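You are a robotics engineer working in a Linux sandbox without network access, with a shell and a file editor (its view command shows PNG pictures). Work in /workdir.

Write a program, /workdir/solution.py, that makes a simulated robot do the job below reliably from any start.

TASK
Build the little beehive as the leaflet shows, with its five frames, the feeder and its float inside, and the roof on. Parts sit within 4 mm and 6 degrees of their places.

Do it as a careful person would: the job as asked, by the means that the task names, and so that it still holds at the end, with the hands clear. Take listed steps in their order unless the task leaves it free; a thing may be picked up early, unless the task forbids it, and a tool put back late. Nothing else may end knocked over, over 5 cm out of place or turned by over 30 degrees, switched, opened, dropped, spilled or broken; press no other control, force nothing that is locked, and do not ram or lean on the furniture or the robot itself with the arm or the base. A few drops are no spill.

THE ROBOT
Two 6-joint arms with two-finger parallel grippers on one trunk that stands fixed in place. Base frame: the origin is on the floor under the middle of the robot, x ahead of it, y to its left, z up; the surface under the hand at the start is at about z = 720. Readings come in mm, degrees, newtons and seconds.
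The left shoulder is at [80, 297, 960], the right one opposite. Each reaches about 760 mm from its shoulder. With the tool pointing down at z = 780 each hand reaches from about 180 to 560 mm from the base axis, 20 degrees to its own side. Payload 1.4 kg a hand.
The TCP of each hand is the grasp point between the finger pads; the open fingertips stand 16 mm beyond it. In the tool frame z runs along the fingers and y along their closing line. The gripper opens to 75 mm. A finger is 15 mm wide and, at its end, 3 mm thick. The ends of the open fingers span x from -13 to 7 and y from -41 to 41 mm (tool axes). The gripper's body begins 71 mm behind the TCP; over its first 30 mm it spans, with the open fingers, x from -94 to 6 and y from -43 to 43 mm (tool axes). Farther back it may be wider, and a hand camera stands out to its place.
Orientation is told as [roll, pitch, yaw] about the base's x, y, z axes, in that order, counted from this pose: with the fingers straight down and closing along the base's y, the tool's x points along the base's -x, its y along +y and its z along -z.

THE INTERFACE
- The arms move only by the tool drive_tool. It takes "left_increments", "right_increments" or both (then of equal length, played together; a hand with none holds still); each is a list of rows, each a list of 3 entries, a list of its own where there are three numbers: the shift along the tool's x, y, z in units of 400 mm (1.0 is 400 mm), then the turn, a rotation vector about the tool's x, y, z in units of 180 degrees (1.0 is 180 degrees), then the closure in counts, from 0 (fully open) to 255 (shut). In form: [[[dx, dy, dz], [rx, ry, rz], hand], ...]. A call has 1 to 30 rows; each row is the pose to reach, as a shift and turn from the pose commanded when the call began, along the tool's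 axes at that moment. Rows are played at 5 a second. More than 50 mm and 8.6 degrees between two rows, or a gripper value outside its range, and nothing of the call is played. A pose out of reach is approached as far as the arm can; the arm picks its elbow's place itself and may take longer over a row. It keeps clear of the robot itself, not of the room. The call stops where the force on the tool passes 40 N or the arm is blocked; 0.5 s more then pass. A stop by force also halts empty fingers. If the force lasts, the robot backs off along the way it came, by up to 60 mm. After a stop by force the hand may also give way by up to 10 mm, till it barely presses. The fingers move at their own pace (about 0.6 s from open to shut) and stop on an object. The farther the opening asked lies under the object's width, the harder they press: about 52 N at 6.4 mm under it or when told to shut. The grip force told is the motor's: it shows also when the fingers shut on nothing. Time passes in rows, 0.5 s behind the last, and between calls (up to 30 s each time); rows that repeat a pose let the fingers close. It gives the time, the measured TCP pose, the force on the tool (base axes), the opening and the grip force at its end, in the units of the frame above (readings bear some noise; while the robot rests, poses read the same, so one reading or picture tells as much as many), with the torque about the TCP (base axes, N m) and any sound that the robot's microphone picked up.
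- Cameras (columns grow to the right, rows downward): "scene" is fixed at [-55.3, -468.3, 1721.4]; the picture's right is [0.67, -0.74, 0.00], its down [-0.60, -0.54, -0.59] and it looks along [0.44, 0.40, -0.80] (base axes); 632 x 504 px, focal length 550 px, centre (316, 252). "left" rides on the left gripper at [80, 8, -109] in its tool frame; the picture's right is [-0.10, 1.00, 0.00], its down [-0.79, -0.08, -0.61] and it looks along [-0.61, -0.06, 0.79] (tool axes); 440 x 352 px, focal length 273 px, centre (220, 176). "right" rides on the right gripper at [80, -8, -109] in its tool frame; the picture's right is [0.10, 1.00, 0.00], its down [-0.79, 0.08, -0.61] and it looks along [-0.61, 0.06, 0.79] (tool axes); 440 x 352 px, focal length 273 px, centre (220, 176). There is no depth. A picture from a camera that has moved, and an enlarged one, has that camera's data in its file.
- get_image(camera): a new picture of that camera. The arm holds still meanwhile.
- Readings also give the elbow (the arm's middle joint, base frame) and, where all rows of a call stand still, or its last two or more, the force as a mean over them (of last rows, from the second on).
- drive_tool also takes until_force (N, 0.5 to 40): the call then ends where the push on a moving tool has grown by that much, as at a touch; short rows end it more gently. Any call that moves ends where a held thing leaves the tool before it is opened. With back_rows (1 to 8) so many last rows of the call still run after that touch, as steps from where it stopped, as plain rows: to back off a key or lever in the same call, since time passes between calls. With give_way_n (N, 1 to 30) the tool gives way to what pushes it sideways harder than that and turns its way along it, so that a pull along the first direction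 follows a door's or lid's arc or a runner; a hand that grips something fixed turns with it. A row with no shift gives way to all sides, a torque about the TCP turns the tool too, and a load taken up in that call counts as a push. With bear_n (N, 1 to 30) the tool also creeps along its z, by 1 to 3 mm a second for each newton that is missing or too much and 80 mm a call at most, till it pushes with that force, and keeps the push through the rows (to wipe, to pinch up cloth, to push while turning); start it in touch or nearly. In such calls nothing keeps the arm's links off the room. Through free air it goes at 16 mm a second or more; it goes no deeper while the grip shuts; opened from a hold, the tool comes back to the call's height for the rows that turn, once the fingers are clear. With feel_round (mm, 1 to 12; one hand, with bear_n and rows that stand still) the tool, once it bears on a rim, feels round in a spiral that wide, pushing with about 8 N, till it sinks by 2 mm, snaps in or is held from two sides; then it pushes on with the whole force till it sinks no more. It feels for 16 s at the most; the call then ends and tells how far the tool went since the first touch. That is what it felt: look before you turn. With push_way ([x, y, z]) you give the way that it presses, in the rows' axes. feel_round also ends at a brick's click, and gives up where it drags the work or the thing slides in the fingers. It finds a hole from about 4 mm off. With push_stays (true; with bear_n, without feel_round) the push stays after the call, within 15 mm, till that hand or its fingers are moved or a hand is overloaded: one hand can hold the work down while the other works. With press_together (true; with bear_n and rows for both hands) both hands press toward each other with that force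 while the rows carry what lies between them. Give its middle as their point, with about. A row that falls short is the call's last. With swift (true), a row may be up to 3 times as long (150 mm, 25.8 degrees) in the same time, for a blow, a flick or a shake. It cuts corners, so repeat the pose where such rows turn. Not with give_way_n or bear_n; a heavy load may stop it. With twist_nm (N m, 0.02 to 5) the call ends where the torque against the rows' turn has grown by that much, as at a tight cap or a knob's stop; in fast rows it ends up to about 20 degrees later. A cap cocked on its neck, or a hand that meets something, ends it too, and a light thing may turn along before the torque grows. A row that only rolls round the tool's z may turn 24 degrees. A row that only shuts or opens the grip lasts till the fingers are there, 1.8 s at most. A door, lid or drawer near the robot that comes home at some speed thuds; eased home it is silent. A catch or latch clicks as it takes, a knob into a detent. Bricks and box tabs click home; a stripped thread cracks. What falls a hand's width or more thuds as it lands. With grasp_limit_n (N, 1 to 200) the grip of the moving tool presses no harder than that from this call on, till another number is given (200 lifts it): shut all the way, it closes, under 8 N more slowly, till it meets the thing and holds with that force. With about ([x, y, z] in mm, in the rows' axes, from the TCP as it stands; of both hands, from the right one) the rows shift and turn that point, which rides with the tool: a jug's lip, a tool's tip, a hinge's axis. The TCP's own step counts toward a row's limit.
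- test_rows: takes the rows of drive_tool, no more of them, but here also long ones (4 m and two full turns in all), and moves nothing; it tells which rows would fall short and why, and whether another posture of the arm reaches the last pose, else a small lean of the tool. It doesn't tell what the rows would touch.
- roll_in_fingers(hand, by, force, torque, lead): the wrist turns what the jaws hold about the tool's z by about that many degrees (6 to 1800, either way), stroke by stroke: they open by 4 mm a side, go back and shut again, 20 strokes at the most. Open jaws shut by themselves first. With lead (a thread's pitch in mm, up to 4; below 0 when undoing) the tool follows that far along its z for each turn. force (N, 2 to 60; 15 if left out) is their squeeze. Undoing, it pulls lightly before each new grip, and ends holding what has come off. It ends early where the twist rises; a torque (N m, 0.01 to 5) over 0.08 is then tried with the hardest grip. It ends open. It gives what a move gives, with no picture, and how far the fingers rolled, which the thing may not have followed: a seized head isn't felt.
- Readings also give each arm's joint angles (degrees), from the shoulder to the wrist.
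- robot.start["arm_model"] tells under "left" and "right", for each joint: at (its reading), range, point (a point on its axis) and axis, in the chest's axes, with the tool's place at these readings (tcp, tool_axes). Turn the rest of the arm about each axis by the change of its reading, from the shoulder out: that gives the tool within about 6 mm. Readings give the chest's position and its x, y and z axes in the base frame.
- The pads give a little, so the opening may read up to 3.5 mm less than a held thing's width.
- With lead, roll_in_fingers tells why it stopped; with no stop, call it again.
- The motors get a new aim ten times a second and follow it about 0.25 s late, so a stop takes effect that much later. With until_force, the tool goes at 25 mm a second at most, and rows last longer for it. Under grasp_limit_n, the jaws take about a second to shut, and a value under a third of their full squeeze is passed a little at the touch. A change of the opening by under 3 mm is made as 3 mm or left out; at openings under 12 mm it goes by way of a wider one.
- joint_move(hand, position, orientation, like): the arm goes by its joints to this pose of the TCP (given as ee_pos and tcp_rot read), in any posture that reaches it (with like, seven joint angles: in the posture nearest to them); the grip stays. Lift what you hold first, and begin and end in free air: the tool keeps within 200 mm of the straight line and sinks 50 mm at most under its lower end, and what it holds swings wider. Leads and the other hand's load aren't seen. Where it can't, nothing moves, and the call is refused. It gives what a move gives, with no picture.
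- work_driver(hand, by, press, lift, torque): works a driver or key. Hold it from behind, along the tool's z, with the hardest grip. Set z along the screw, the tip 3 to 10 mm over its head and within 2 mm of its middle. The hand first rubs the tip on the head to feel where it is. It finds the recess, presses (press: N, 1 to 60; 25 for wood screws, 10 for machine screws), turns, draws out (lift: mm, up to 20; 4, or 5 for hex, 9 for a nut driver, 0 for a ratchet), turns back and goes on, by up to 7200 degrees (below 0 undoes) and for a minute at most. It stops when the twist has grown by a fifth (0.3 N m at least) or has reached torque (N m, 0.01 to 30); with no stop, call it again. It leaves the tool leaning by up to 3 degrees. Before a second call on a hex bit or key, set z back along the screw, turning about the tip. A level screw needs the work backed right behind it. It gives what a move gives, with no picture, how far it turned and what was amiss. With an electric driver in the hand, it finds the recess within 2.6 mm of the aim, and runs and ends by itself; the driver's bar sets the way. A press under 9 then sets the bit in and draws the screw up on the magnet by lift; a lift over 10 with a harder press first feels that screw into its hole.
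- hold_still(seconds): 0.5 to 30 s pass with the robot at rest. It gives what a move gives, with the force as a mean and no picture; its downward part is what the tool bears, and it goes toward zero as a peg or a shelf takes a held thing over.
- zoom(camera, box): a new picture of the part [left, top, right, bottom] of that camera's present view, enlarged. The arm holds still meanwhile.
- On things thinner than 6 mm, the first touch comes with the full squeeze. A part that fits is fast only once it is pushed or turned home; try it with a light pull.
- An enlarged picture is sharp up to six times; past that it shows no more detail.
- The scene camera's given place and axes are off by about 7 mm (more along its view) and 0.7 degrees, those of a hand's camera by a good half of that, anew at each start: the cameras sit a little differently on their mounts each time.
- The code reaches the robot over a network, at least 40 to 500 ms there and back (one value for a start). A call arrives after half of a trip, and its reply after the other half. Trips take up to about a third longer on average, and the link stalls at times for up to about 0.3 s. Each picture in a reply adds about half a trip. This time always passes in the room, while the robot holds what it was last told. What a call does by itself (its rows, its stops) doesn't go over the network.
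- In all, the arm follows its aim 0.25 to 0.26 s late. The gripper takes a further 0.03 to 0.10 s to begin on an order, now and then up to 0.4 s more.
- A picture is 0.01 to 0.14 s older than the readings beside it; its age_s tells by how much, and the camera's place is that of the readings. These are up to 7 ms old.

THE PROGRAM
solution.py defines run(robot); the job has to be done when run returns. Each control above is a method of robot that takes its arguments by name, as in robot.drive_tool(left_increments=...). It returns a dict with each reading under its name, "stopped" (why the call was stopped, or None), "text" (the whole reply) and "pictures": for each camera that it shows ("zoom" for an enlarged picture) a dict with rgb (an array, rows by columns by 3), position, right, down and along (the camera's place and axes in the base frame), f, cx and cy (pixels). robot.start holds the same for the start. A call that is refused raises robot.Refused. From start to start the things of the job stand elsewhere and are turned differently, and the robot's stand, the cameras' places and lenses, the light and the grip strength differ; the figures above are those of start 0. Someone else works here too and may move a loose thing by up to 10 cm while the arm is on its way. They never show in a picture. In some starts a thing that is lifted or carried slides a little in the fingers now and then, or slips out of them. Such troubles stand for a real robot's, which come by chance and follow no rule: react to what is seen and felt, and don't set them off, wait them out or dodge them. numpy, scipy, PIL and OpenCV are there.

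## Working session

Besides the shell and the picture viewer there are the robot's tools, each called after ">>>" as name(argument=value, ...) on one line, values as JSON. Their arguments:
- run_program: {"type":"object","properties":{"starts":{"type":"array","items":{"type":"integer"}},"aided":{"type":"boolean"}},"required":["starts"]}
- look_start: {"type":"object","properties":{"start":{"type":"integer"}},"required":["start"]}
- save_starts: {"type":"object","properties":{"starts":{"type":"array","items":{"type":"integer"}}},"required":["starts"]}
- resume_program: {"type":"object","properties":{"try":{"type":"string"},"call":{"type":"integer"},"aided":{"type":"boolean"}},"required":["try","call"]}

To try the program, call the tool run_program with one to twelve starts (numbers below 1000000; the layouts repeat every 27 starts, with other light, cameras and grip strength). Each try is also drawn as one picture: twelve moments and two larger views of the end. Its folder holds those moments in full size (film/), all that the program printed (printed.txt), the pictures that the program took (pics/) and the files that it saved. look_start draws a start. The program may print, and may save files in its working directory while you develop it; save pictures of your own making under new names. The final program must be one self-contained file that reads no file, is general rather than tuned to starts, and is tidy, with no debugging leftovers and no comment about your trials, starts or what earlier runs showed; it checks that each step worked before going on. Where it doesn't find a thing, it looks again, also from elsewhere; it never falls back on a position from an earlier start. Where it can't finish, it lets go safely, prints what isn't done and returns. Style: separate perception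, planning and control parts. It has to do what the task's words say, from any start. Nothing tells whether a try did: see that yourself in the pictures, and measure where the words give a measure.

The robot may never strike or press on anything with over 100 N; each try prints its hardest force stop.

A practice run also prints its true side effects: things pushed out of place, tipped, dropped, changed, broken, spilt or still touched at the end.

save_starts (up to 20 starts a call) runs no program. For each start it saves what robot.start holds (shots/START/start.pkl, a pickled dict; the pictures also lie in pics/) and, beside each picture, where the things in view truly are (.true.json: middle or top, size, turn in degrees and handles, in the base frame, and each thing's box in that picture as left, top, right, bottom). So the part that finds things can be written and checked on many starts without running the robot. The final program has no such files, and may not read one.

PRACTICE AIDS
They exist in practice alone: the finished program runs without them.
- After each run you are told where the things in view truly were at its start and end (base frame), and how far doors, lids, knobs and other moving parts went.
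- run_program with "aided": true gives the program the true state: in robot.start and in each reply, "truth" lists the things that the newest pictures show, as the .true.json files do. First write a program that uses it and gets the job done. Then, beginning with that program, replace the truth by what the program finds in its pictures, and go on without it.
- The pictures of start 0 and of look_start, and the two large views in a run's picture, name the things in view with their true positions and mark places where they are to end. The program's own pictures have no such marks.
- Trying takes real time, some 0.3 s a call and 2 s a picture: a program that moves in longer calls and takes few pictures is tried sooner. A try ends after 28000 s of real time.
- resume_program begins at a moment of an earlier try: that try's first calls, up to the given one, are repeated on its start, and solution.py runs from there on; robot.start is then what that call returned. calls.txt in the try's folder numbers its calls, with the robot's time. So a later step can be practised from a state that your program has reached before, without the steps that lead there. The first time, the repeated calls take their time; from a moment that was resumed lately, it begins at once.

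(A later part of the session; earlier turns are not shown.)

View /workdir/v/a.png

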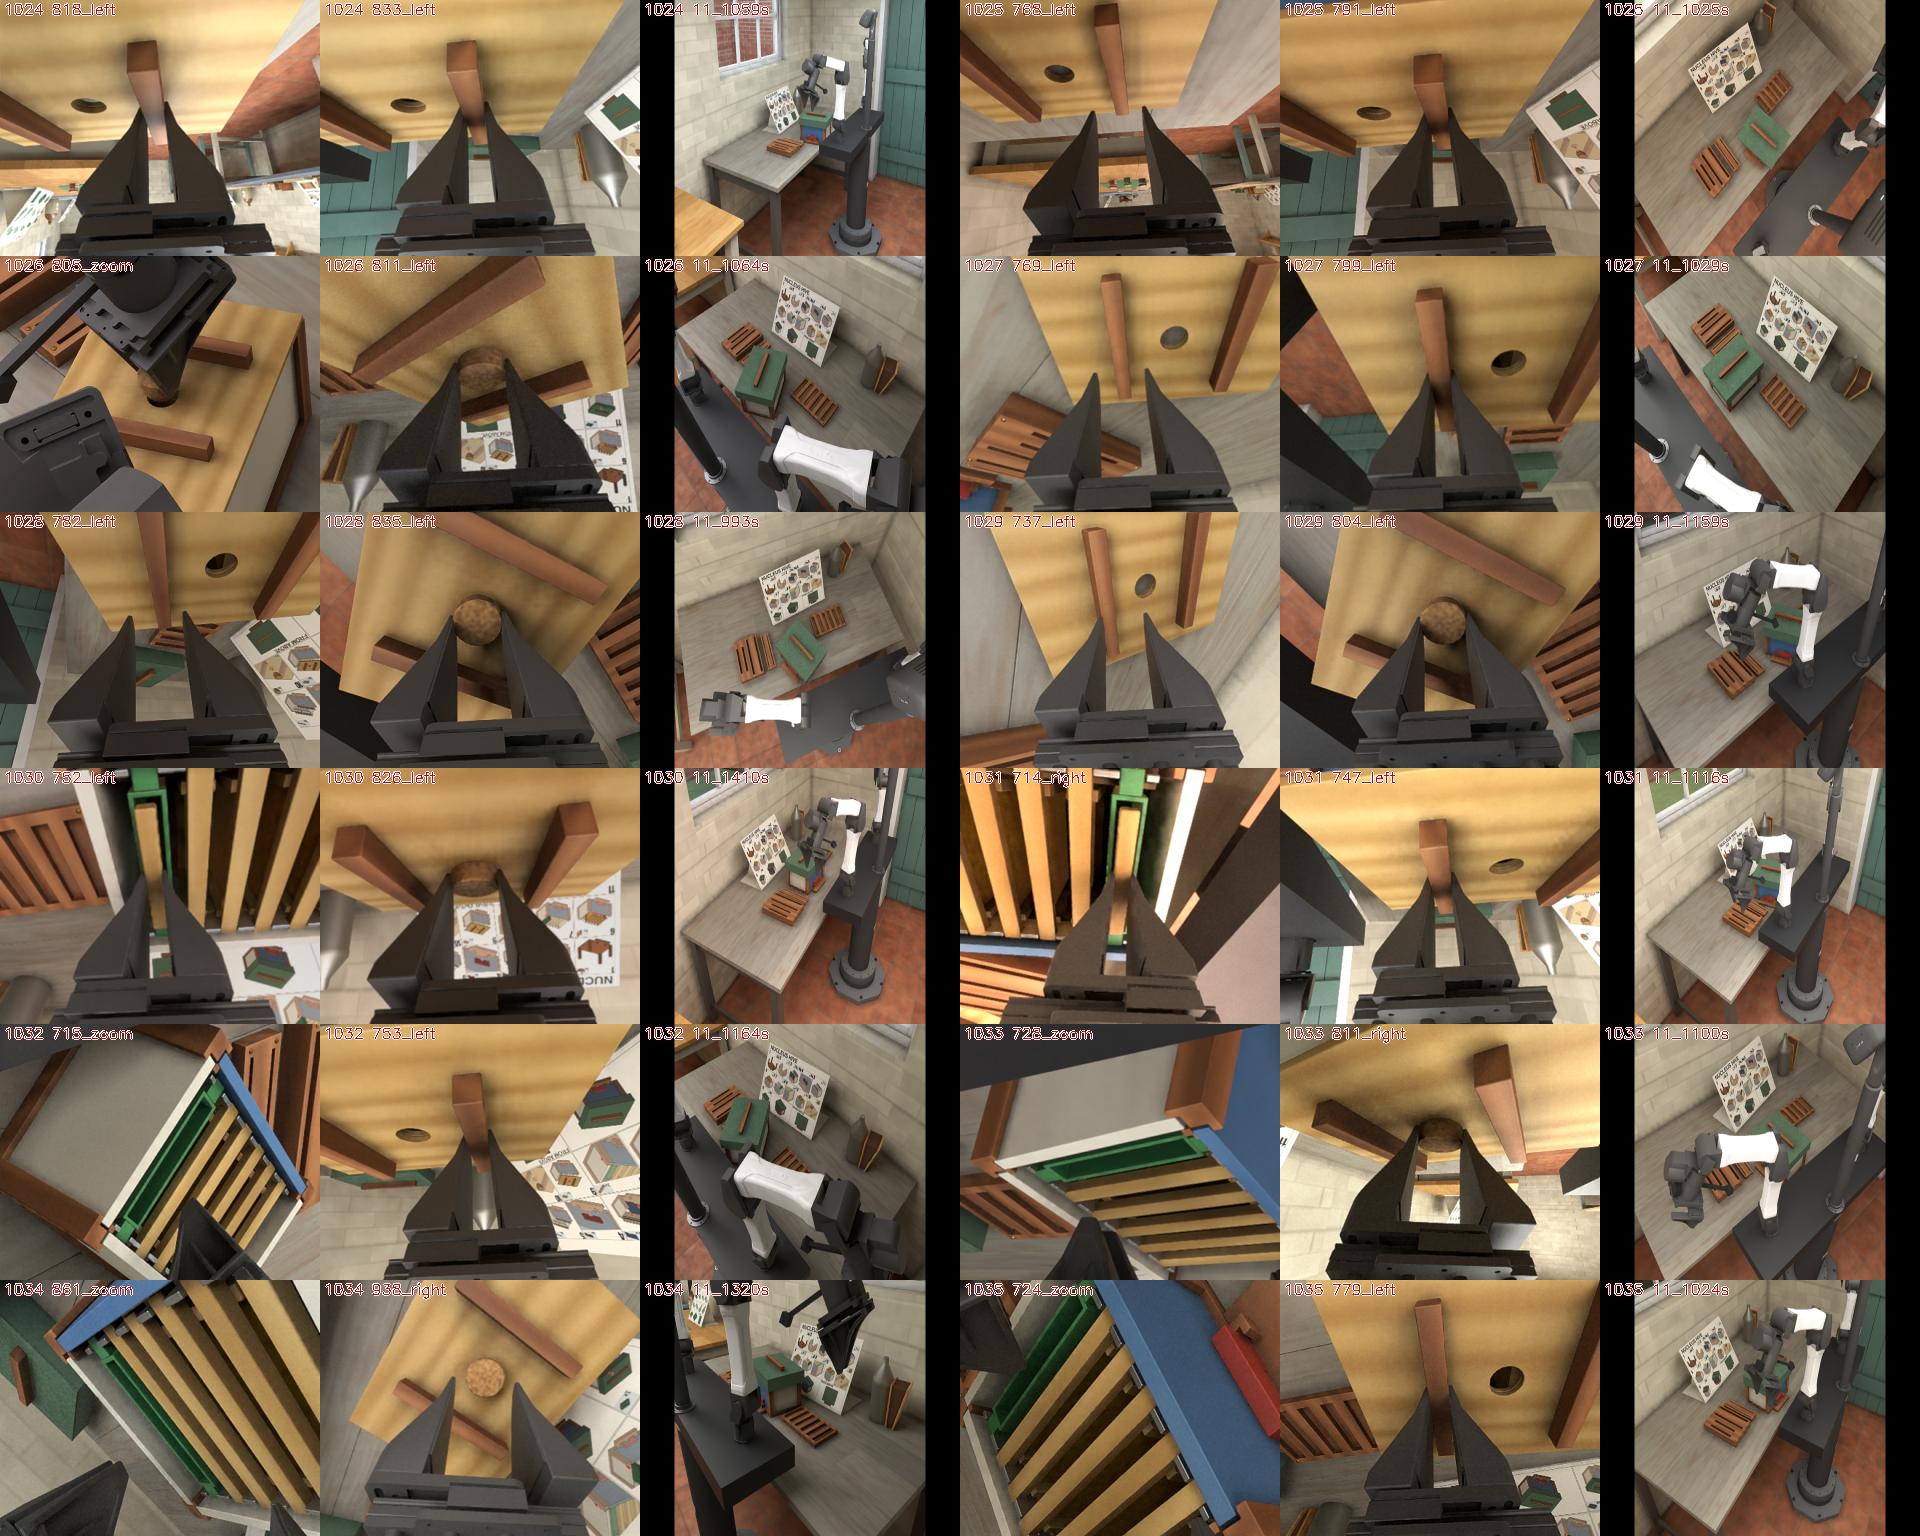

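View /workdir/v/b.png

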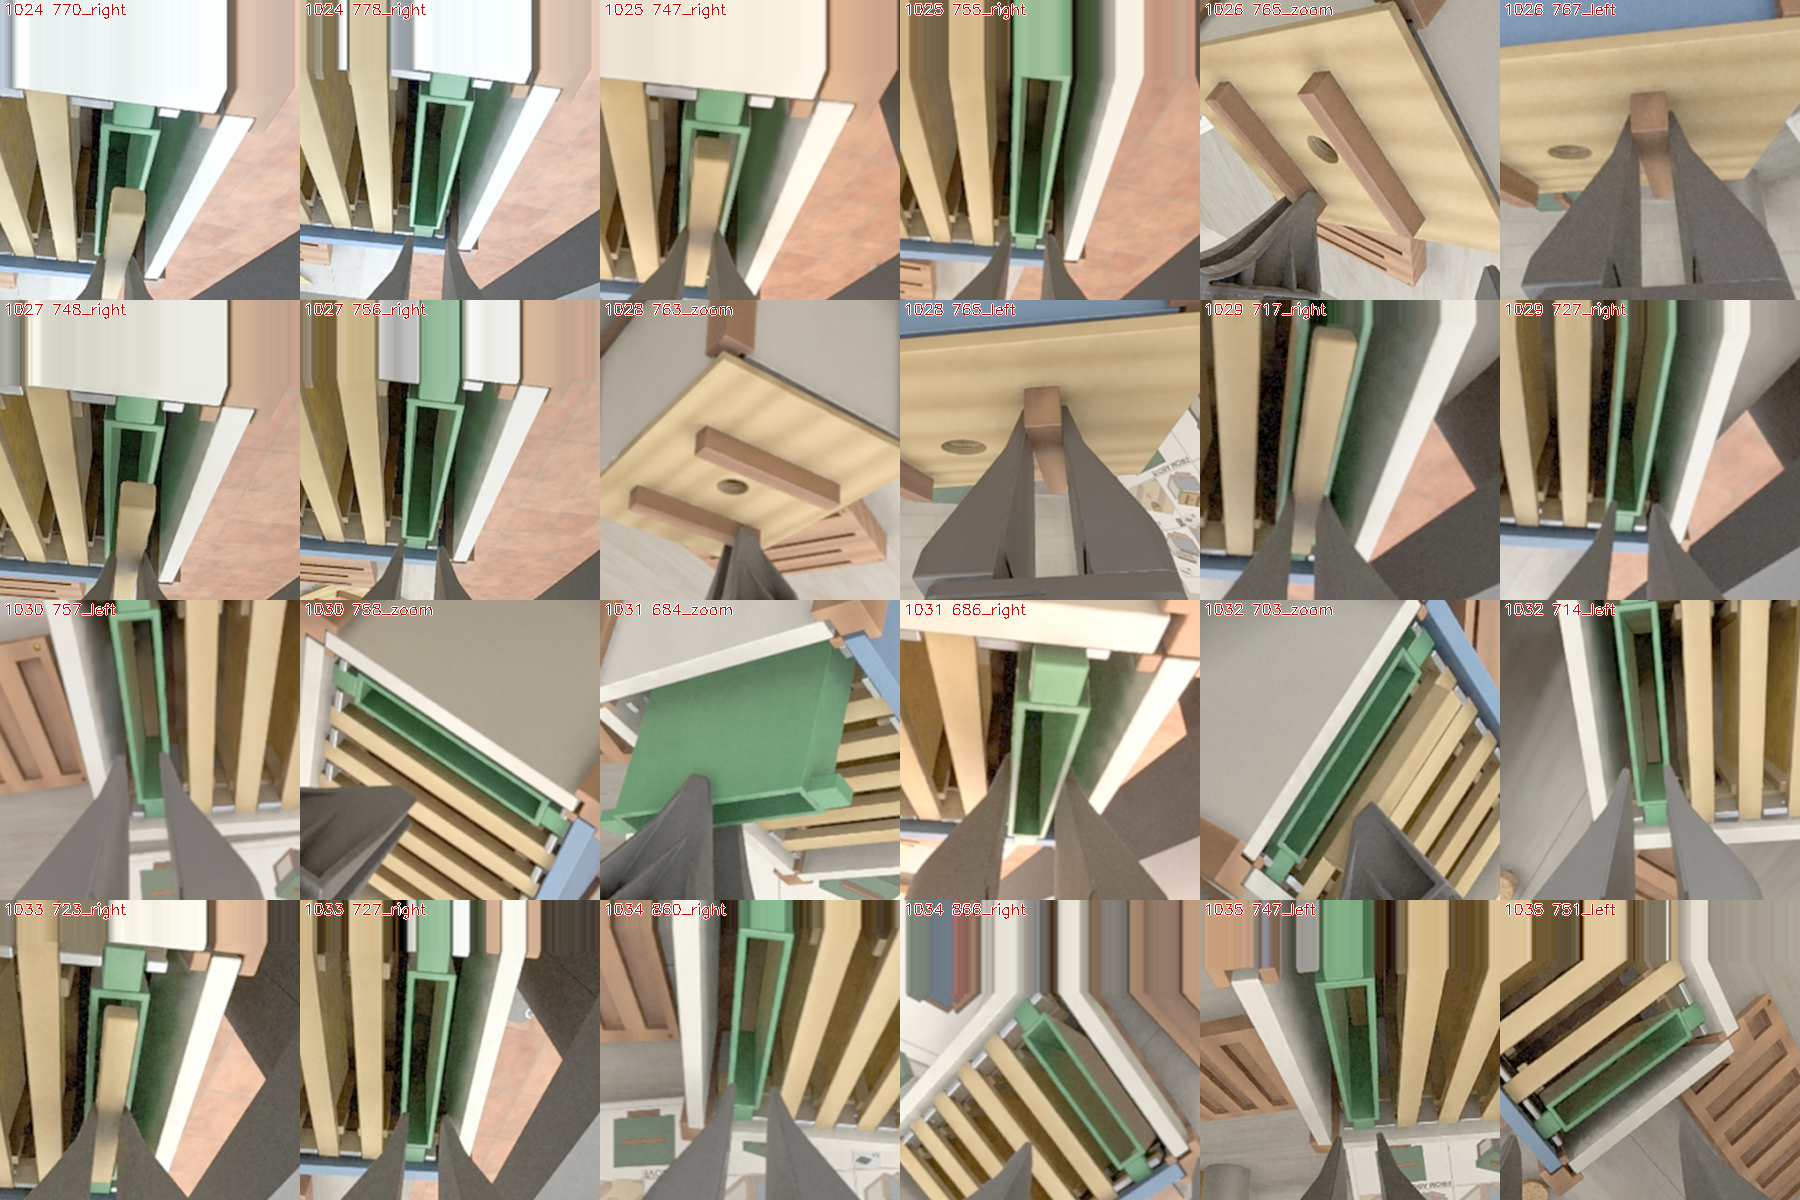

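```bash
cd /workdir; wc solution.py; wc -l src/*.py; grep -nE "open\(|import |truth|pickle|imwrite|np\.save|np\.load|TODO|XXX|debug|start [0-9]|run [0-9]|trial|earlier" solution.py; python3 -m pyflakes solution.py 2>&1 | head; grep -n "print(" solution.py; grep -nE "^(class |def |# ===|# ---)" solution.py | head -200
```

```text
  3235  20789 174890 solution.py
   164 src/m1_base.py
   231 src/m2_shapes.py
   250 src/m3_belief.py
   290 src/m4_track.py
   274 src/m5_search.py
   180 src/m5b_fallen.py
   195 src/m6_plan.py
   226 src/m7_steps.py
   232 src/m8_site.py
   126 src/m8b_rescue.py
   163 src/m9_hand.py
   144 src/ma_scout.py
   322 src/mb_handle.py
   465 src/mc_build.py
  3262 total
6:import contextlib
7:import functools
8:import itertools
10:import cv2
11:import numpy as np
12:from scipy import linalg, sparse
13:from scipy.sparse import csgraph
1124:            trials = [self._fit_moved(pictures, thing, before, local @ offset) for offset in offsets]
1125:            other, loosened, fitted = max(trials, key=lambda trial: trial[0].evidence(family))
1135:            trial = self.belief.snapshot()
1137:            self.belief.restore(trial)
1349:            trials = np.stack([poses] + [self._shaken(poses, blur * self.chance.uniform(0.2, 1.5)) for _ in range(tries)])
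1350:            scores = self._scores(trials.reshape(-1, 4, 4), blur).reshape(tries + 1, -1)
1351:            poses = trials[scores.argmax(0), np.arange(len(poses))][np.argsort(-scores.max(0))]
python3.13: No module named pyflakes
2738:                print(trouble)
3201:                print(trouble)
3209:        print(f"the {step.name} stays {distance:.1f} mm and {angle:.1f} degrees from its place")
3225:                print(trouble)
3232:        print("the hive is built; mm from their places:", ", ".join(f"{step.name}: {builder.offset(step)[0]:.1f}" for step in STEPS))
3234:        print(f"giving up, {trouble}; not done:", ", ".join(step.name for step in STEPS if builder.offset(step)[0] > 4))
15:# ======================================================================================
17:# ======================================================================================
25:def other_side(side):
29:def step(twist):
36:def step_within(twist, limits):
40:def twist_of(T):
48:def shift(x=0.0, y=0.0, z=0.0):
54:def turn(axis, degrees):
65:def inv(T):
72:def moved(T, points):
76:def adjoint(T):
85:def gap(A, B):
91:def between(A, B, mm, degrees):
99:def yaw_of(T):
103:def on_table(x, y, yaw=0.0):
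110:def lifted(T, height):
117:def pose_from_reading(position, rpy):
130:def link_poses(base, angles):
138:def tool_at(side, angles):
142:def joint_angles(side, tool):
162:def slack(angles):
167:# ======================================================================================
170:# ======================================================================================
195:class Shape:
243:class Toppled(Shape):
261:def block(half_x, half_y, z, material):
265:def mirrored(boxes, axes):
272:def ring(radius, z, sides=24):
277:def moved_ring(radius, z, sides):
281:def disc(radius, z, material):
290:def floor_boxes():
300:def long_wall_boxes(material):
307:def runner_boxes():
367:def finger_thickness(height):
371:def finger_shape(sign):
394:def hand_shapes(tool, opening):
398:# ======================================================================================
401:# ======================================================================================
404:def spread(mm, degrees):
409:class Node:
439:class ArmModel:
496:def camera_pose(picture):
503:def tool_reading(reply, side):
507:class Belief:
648:# ======================================================================================
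651:# ======================================================================================
654:def colour_features(rgb):
659:def sample(image, uv):
665:def cast(shapes, origin, rays):
689:class Picture:
726:def colour_misfit(colours, material, side):
738:def likeness(colours, material):
746:class Edges:
814:class View:
845:class Fit:
938:# ======================================================================================
940:# ======================================================================================
943:def table_colour(picture):
957:def within_work(spots):
961:class Search:
1053:def surrounds(thing, margin):
1058:class Eyes:
1208:# ======================================================================================
1211:# ======================================================================================
1214:def posed(poses, points):
1219:class Standpoint:
1230:class Aspects:
1252:class Clues:
1299:class Tumble:
1388:# ======================================================================================
1390:# ======================================================================================
1393:def surface_points(shape, spacing):
1407:def hand_points(opening):
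1411:def clearance(points, shapes, most=40.0):
1425:def joint_way(side, start, goal):
1432:def highest(arm, tool, height):
1438:def tucked(side, pan, roll=0.0):
1448:def surroundings(belief):
1458:class Space:
1525:def viewpoints(belief, side, target, distance, elevation, bearing=None):
1546:def arm_shapes(side, tool, opening):
1552:def room_for(side, way, thing, grasp):
1557:class Stage:
1583:# ======================================================================================
1585:# ======================================================================================
1588:class Grips:
1612:class Step:
1634:def leaflet():
1677:def tight_grips(z, offsets):
1700:def turning_grips(width, x, z, roll, yaws=(0, 180), turns=(0, -25, 25)):
1716:def slack_over(arm, tools, rise):
1721:def slack_at(arm, entries, grasps, stroke, up=UP):
1726:def ease(slack):
1731:def grasps_at_hand(belief, thing, grips, gone=()):
1745:def rough_grips(belief, thing, gone=()):
1750:class Transfer:
1758:def repeats(failed, side, tool):
1763:def sidestep_for(belief, thing):
1774:def way_off(tool):
1780:def has_room(belief, side, thing, grips, goal, sway):
1788:def plan_transfer(belief, thing, grips, targets, target_costs, stroke, failed, suits=lambda target: True, up=UP):
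1809:# ======================================================================================
1812:# ======================================================================================
1822:def ground_distance(points, thing):
1830:def bench_limits(belief):
1836:def room_to_ends(belief, outlines):
1842:def bystanders(belief, but):
1846:class Sites:
1960:def plan_slide(belief, path):
1985:def free_spots(belief, thing, path, yaws):
2000:def spots_aside(belief, step, path):
2014:def plan_turn(belief, thing, failed):
2041:# ======================================================================================
2044:# ======================================================================================
2047:def edge_spots(z, spacing, roll=0):
2051:def end_spots(x, heights):
2055:def face_spots(places, tips, z, faces=(-1, 1)):
2073:def rescue_grips(kind, hold, margin, room):
2084:class Slot:
2111:def meeting_poses(shape):
2120:def plan_meeting(slot, giver, grasp, width, grips, merits):
2140:def plan_hand_over(slot, giver, grasp, width):
2147:def plan_rescue(slot, failed):
2167:# ======================================================================================
2169:# ======================================================================================
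2172:class Trouble(Exception):
2176:class NoWay(Trouble):
2180:class Blocked(NoWay):
2184:class Lost(Trouble):
2188:class Dropped(Trouble):
2192:class Hand:
2330:# ======================================================================================
2332:# ======================================================================================
2335:def bearing_from(side, target):
2339:class Scout:
2472:# ======================================================================================
2474:# ======================================================================================
2477:class Moved(Trouble):
2481:class Missed(Trouble):
2485:class Jammed(Trouble):
2489:class Berth:
2506:class Handler:
2784:# ======================================================================================
2786:# ======================================================================================
2789:class Builder:
3228:def run(robot):
```

```bash
cd /workdir; sed -n 2167,2600p solution.py
```

```text
# ======================================================================================
# Control 1: one arm
# ======================================================================================


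class Trouble(Exception):
    """A step didn't go as planned."""


class NoWay(Trouble):
    """An arm can't get where it should."""


class Blocked(NoWay):
    """The robot has kept one arm from coming nearer to the other."""


class Lost(Trouble):
    """A thing doesn't show, wherever it is looked for."""


class Dropped(Trouble):
    """A part has slipped out of the fingers."""


class Hand:
    """Moves one arm by true poses of its tool and keeps the belief up with it."""

    FAST, SLOW, CREEP = (45.0, 8.0), (14.0, 3.0), (3.0, 0.8)
    FELL_SHORT = "it fell short"

    def __init__(self, robot, belief, side):
        self.robot, self.belief, self.side, self.model = robot, belief, side, belief.arms[side]
        self.command = self.model.reading
        self.closure, self.load, self.hold = 0, None, 0.0
        self.last_miss, self.force = np.zeros(6), np.zeros(3)

    @property
    def pose(self):
        return self.model.pose

    @property
    def opening(self):
        return self.model.opening

    @property
    def has_dropped(self):
        return self.load is not None and self.opening < max(self.hold - 3, self.hold / 2)

    def space(self):
        return Space(self.belief, self.side, self.opening, self.load, self.load and inv(self.load.local))

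    def _play(self, commands, slow, jolt, **options):
        """Plays commanded poses; returns why the robot stopped, if it did."""
        for first in range(0, len(commands), 30):
            chunk = commands[first:first + 30]
            twists = [twist_of(inv(self.command) @ T) for T in chunk]
            rows = [[(t[:3] / 400).tolist(), (t[3:] / np.pi).tolist(), self.closure] for t in twists]
            try:
                reply = self.robot.drive_tool(**{self.side + "_increments": rows}, **options)
            except self.robot.Refused as refusal:
                raise Trouble(f"a move was refused: {refusal}") from refusal
            reading, self.force = tool_reading(reply, self.side), np.array(reply[self.side + "_force"])
            stopped = reply["stopped"]
            halted = bool(stopped) or "out of reach" in reply["text"]  # the robot then counts rows from where the arm is
            passed = [reading] if stopped else chunk[:-1] + [reading]
            self.belief.arm_moved(self.side, passed, reply[self.side + "_grip_width"], slow and not stopped, jolt)
            self.command = reading if halted else chunk[-1]
            if self.has_dropped:
                raise Dropped(f"the {self.load.name} has slipped out of the fingers")
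            if "meet the other arm" in reply["text"]:
                raise Blocked(f"the other arm is in the {self.side} hand's way")
            if stopped or ("bear_n" not in options and gap(reading, chunk[-1])[0] > 25):
                return stopped or self.FELL_SHORT
        return None

    def _commands(self, legs):
        commands, last = [self.command], self.pose
        for goal, pace in legs:
            for T in between(last, goal, 25, 5):
                commands += between(commands[-1], self.model.command_for(T), *pace)
            last = goal
        return commands[1:]

    def move(self, *legs, jolt=0.0, **options):
        """Goes straight to each of these poses in turn; a leg is a pose and a pace."""
        return self._play(self._commands(legs), True, jolt, **options)

    def lower(self, tool):
        """Comes down to a pose from above, ending at a touch if the way is long; tells whether it got there."""
        guard = {"until_force": 12} if self.pose[2, 3] - tool[2, 3] > 14 else {}
        stopped = self.move((lifted(tool, 7), self.SLOW), (tool, self.CREEP), **guard)
        return not stopped and self.pose[2, 3] - tool[2, 3] < 10

    def learn(self, share):
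        """After a move in free air: counts later rows from nearer to where the arm came to rest, the more so where it sticks."""
        miss = twist_of(inv(self.command) @ self.model.reading)
        stuck = miss * self.last_miss > 0.6 * self.last_miss ** 2
        self.command, self.last_miss = self.command @ step(np.where(stuck, max(share, 0.7), share) * miss), miss

    def grip(self, opening, *legs):
        """Opens or shuts the fingers, and then goes on at once along these legs."""
        before, self.closure = self.closure, int(round(255 * (1 - np.clip(opening, 0, 75) / 75)))
        if legs:
            self._play([self.command] * 2 + self._commands(legs), True, 0.1)
        elif self.closure != before:
            self._play([self.command] * 3, True, 0.05)

    def bear(self, force, feel=None):
        """Creeps straight down till it pushes with this force; with feel (mm) it seeks an opening that far around."""
        options, before = {} if feel is None else {"feel_round": feel}, self.model.reading[:3, 3]
        way = self.command[:3, :3].T @ (self.model.command_for(lifted(self.pose, -30))[:3, 3] - before)
        command = self.command.copy()
        if not self._play([self.command] * (1 if feel else 5), True, 0.1, bear_n=force, push_way=(way / np.linalg.norm(way)).tolist(), **options):
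            command[:3, 3] = self.model.reading[:3, 3] - [0, 0, force / 2]
            self.command = command

    def rise(self, height):
        """Goes straight up, as far as the arm reaches."""
        self.move((highest(self.model, self.pose, self.pose[2, 3] + height), self.SLOW), jolt=0.1)

    def drag(self, tools):
        """Leads what the fingers hold over the bench through these poses, aiming ahead by as much as friction holds it back.

        Tells whether it got through; either way the arm ends without strain.
        """
        lead, jammed = np.zeros(3), False  # x, y and yaw
        for goal in tools:
            for _ in range(3):
                aim = shift(*goal[:3, 3] + [*lead[:2], 0]) @ turn("z", lead[2]) @ shift(*-goal[:3, 3]) @ goal
                stopped = self.move((aim, (8, 2.5)), jolt=0.05)
                miss = np.r_[(goal - self.pose)[:2, 3], yaw_of(goal @ inv(self.pose))]
                lead += 0.75 * miss
                if np.hypot(*miss[:2]) < 3 and abs(miss[2]) < 1.5:
                    break
                jammed = stopped or np.hypot(*self.force[:2]) > 13 or abs(lead[2]) > 14
                if jammed:
                    break
            if jammed:
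                break
        self.move((self.pose, self.SLOW))
        return not jammed

    def travel(self, goal):
        for _ in range(2):
            way = self.space().route(self.pose, goal, persistent=True)
            if way is None:
                raise NoWay(f"no clear way for the {self.side} hand")
            rows, last = [], self.command
            commands = [self.model.command_for(T) for T in way]
            for command, following in zip(commands, commands[1:] + [None]):
                if following is None or (np.array(gap(last, following)) > self.FAST).any():
                    rows += between(last, command, *self.FAST)
                    last = command
            stopped = self._play(rows, False, 0.0)
            if not stopped:
                return self.learn(0.4)
            if stopped != self.FELL_SHORT or np.hypot(*self.force[:2]) > 13:
                break
            self.learn(1.0)
        raise Trouble(f"the {self.side} hand didn't get where it was sent: {stopped}")


# ======================================================================================
# Control 2: moving the cameras, to find things and to learn the arms' errors
# ======================================================================================


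def bearing_from(side, target):
    return np.arctan2(*(target - SHOULDER[side])[1::-1]) / DEG


class Scout:
    # Spots (x, y) of the bench that the left hand searches; the right hand takes their mirror images.
    LOOKOUTS = ((420, 350), (430, 680), (400, 60), (240, 400), (240, 80), (520, 200))

    def __init__(self, belief, eyes, hands):
        self.belief, self.eyes, self.hands = belief, eyes, hands
        self.elbow_room = Space.ARM_GAP + 17

    def park(self, side):
        if self.hands[side].load is None and gap(self.hands[side].pose, PARKED[side])[0] > 30:
            self.hands[side].travel(PARKED[side])

    def _go_to_first(self, side, tools, keep_off=()):
        """Takes a hand to the first of these poses that is well clear, also of some more shapes; tells whether there was one."""
        hand = self.hands[side]
        space, tries = hand.space(), 0
        for tool in tools:
            points = space.points(tool)
            clear = clearance(points, space.fixed, 30) >= 30 and clearance(points, keep_off, self.elbow_room) >= self.elbow_room
            if tries < 12 and clear and space.room(tool) > 17:
                if tool is hand.pose:
                    return True
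                tries += 1
                if space.route(hand.pose, tool):
                    with contextlib.suppress(Blocked):
                        hand.travel(tool)
                        return True
        return False

    def turn_to(self, side, target, distance, elevation, bearing=None):
        """Points a hand's camera at a place; tells whether it could."""
        return self._go_to_first(side, viewpoints(self.belief, side, target, distance, elevation, bearing)[:150])

    def search(self, camera, wanted, around=None):
        """Takes a picture, corrects the belief by it, and searches it for those of the wanted things that are lost."""
        picture = self.eyes.take(camera, around)
        self.eyes.explain([picture])
        for thing in wanted:
            if thing.lost:
                self.eyes.find(picture, thing)

    def confirm(self, thing, side=None, elevation=60, aside=0):
        """Looks at a thing from near by; a loose thing that doesn't show there is lost again."""
        side = side or SIDES[int(thing.middle[1] < 0)]
        distance = 300 if thing.name in SMALL else 380
        if self.turn_to(side, thing.middle, distance, elevation - 15 * thing.fallen, bearing_from(side, thing.middle) + aside):
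            picture = self.eyes.take(side)
            if self.belief.family(thing) == [self.belief.things["floor"]]:
                self.eyes.settle_front(picture, thing)
            if self.eyes.explain([picture], [thing]).denies(self.belief.family(thing)):
                self.belief.lose(thing)
                self.eyes.find(picture, thing)
            if thing.fallen and not thing.lost:  # only an enlarged picture tells which way up it lies
                picture = self.eyes.take(side, surrounds(thing, 25))
                self.belief.lose(thing)
                thing.fallen = not self.eyes.find(picture, thing)

    def locate(self, wanted):
        """Searches for lost things: with the fixed camera, then with the hands' cameras from ever other places."""
        unsure = [thing for thing in wanted if thing.lost]
        free = [side for side in SIDES if self.hands[side].load is None]
        for side in free:
            self.park(side)
        views = [("scene", None, 0)] + [(side, np.array([x, y * (1 if side == "left" else -1), TABLE + 20.0]), aside)
                                        for aside in (0, 60, -60) for x, y in self.LOOKOUTS for side in free]
        for camera, spot, aside in views:
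            if spot is None or self.turn_to(camera, spot, 400, 62, bearing_from(camera, spot) + aside):
                self.search(camera, unsure)
            for thing in list(unsure):
                if not thing.lost:
                    self.confirm(thing, None if len(free) == 2 else free[0])
                    if not thing.lost:
                        unsure.remove(thing)
            if not unsure:
                return
        raise Lost("can't find: " + ", ".join(thing.name for thing in unsure))

    def _keep(self, camera, around=None):
        """A picture that has corrected the belief and stays of use when its camera has moved on."""
        picture = self.eyes.take(camera, around)
        self.eyes.explain([picture])
        picture.camera = Standpoint(picture.camera)
        return picture

    def trace(self, thing, likely):
        """Searches for a large part that has fallen, in pictures from ever more sides."""
        spot = np.r_[thing.middle[:2], TABLE + 40]
        nearer = SIDES[int(spot[1] < 0)]
        for side in SIDES:
            self.park(side)
        pictures = [self._keep("scene", spot + 170 * np.array([(1, 1, 0.3), (-1, -1, -0.3), (1, -1, 0), (-1, 1, 0)]))]
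        for side, distance, aside in ((nearer, 400, 60), (nearer, 520, 100), (other_side(nearer), 520, 40)):
            self.park(other_side(side))
            self.hands[side].grip(75)
            for elevation, bearing in ((80, 0), (50, aside), (50, -aside)):
                if self.turn_to(side, spot, distance, elevation, bearing_from(side, spot) + bearing):
                    pictures.append(self._keep(side))
            if Tumble(self.belief, thing, pictures, surroundings(self.belief)[1:]).find(self.eyes, likely):
                return
        raise Lost(f"can't find the {thing.name}")

    def survey(self):
        """Finds everything, then looks from more sides till both arms' errors are well known."""
        things = self.belief.things
        for stage in STAGES:
            self.locate([things[name] for name in stage])
        for side, rack in (("left", "wall rack"), ("right", "frame rack")):
            self.park(other_side(side))
            for name, elevation, aside in (("floor", 70, 60), (rack, 50, -50), ("floor", 45, -30)):
                self.confirm(things[name], side, elevation, aside)
        self.park("right")
        self.eyes.measure_platform()

    def watch(self, side, stage, keep_off):
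        """Sets a hand where its camera best sees a part go in, out of the way of these shapes; else parks it."""
        hand = self.hands[side]
        hand.grip(75)
        tools = viewpoints(self.belief, side, stage.middle, 400, 35)
        for corner in HAND_CORNERS[::3]:
            places = (tools @ np.r_[corner, 1])[:, :3]
            apart = [shape.distance(moved(inv(T), places)) for shape, T in keep_off + hand.space().other_arm]
            tools = tools[np.min(apart, axis=0) > self.elbow_room]
        tools = list(tools[::max(1, len(tools) // 160)])
        ratings = [stage.vagueness((tool @ hand.model.mount)[:3, 3]) for tool in tools]
        uv, depth = self.eyes.picture_from(side, self.eyes.lenses[side]).project(stage.middle)
        if 300 < depth < 560 and np.abs(uv - (220, 100)).max() < 65:
            tools, ratings = tools + [hand.pose], ratings + [0.8 * stage.vagueness(hand.model.camera.pose[:3, 3])]
        if self._go_to_first(side, [tools[k] for k in np.argsort(ratings)], keep_off):
            return True
        self.park(side)
        return False


# ======================================================================================
# Control 3: handling a part. One hand works while the other one's camera watches.
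# ======================================================================================


class Moved(Trouble):
    """A thing isn't where it was when the plan was made."""


class Missed(Trouble):
    """The fingers haven't found a thing where it was believed to be."""


class Jammed(Trouble):
    """The load has caught on something."""


class Berth:
    """Where a load is let go. Entry gives that pose as the belief now has it; base is the thing that takes the load.

    Stroke and rims are as in a step. A load that doesn't rest there goes the last of its way by itself.
    """

    def __init__(self, base, entry, stroke, rims=(), rests=True):
        self.base, self.entry, self.stroke, self.rims, self.rests = base, entry, stroke, rims, rests

    def above(self, height):
        return self.entry() @ shift(0, 0, height)

    def heights(self, thing):
        """How far the thing's corners are above where they will be at the entry."""
        return (thing.corners - moved(self.entry(), thing.shape.corners))[:, 2]


class Handler:
    def __init__(self, belief, eyes, scout):
        self.belief, self.eyes, self.scout = belief, eyes, scout
        self.watcher = None

    # ---- looking

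    def pictures(self, hand, thing, thorough=False):
        """Pictures of a thing from the working hand and from aside."""
        cameras = [self.watcher] * bool(self.watcher) + ["scene"] * (thorough or thing.name in SMALL or not self.watcher)
        return [self.eyes.take(hand.side)] + [self.eyes.take(camera, surrounds(thing, 35)) for camera in cameras]

    def look(self, hand, berth, unrest=0.0, thorough=False):
        """Looks at the load and its berth, each of which may have moved by this share of a slip or a nudge."""
        shaky = [thing for thing in (hand.load, berth.base) if thing is not None and thing.name not in RACKS]
        for thing in shaky:
            self.eyes.loosen(thing, unrest)
        return self.eyes.explain(self.pictures(hand, hand.load, thorough), shaky)

    def seek(self, hand, root, picture):
        """Finds a thing that has been moved on the bench."""
        self.belief.lose(root)
        if root.name in LIDS and root.fallen:
            raise Missed(f"the {root.name} doesn't lie as it seemed to")
        if not self.eyes.find(picture, root):
            self.watcher, root.fallen = None, root.name in SMALL
            hand.rise(120)
            self.scout.locate([root])

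    def shows_or_seek(self, hand, root, picture):
        """Seeks a loose thing that is missing in a picture; tells whether the picture says anything of it."""
        fit = self.eyes.explain([picture], [root])
        if fit.denies(self.belief.family(root)):
            self.seek(hand, root, picture)
        return fit.seen(self.belief.family(root))[1] >= 10

    def sight(self, hand, thing):
        """Makes sure that a thing is still where it was, by the other cameras if it is hidden from the hand's own."""
        root, before, tool, other = thing.line[-1], thing.pose, hand.pose, other_side(hand.side)
        if root.name not in LOOSE:
            self.eyes.look(hand.side)
            return
        self.eyes.loosen(root, 0.25)
        if not (self.shows_or_seek(hand, root, self.eyes.take(hand.side))
                or self.shows_or_seek(hand, root, self.eyes.take("scene", surrounds(root, 110)))):
            if self.scout.turn_to(other, root.middle, 380, 35):
                self.shows_or_seek(hand, root, self.eyes.take(other))
            self.clear_for(hand.side, ())
        if (np.array(gap(before, thing.pose)) > (15, 8)).any():
            raise Moved(f"the {root.name} has been moved")
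        if gap(tool, hand.pose)[0] > 15:
            raise Trouble(f"the {root.name} didn't show where the {hand.side} hand was to take it")

    # ---- sharing the room

    def clear_for(self, side, keep_off, stage=None):
        """Gets the other hand out of the way of these shapes, to watch the stage if there is one."""
        other, self.watcher = other_side(side), None
        for last_try in (False, True):
            try:
                if stage is None:
                    self.scout.park(other)
                elif self.scout.watch(other, stage, keep_off):
                    self.watcher = other
                return
            except NoWay:
                if last_try:
                    raise
                self.scout.park(side)

    def travel(self, hand, goal):
        """Goes by a clear way; the other hand leaves if it is what bars the way."""
        try:
            hand.travel(goal)
        except NoWay:
            self.clear_for(hand.side, ())
            hand.travel(goal)

    # ---- taking

    def reach(self, hand, thing, tool, grips):
        """Brings the open fingers around a thing; the tool's pose is given in the thing's axes."""
        hand.grip(grips.opening)
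        self.travel(hand, grips.back(thing.pose @ tool, HOVER))
        self.sight(hand, thing)
        hand.move((grips.back(thing.pose @ tool, 25), hand.SLOW))
        hand.learn(0.6)
        for _ in range(3):
            goal = thing.pose @ tool
            hand.move((grips.back(goal, 7), hand.SLOW), (goal, hand.CREEP))
            off = np.array(gap(hand.pose, goal))
            if off[0] > 9:
                break
            if (off < (7, 4)).all():
                hand.learn(0.5)
```

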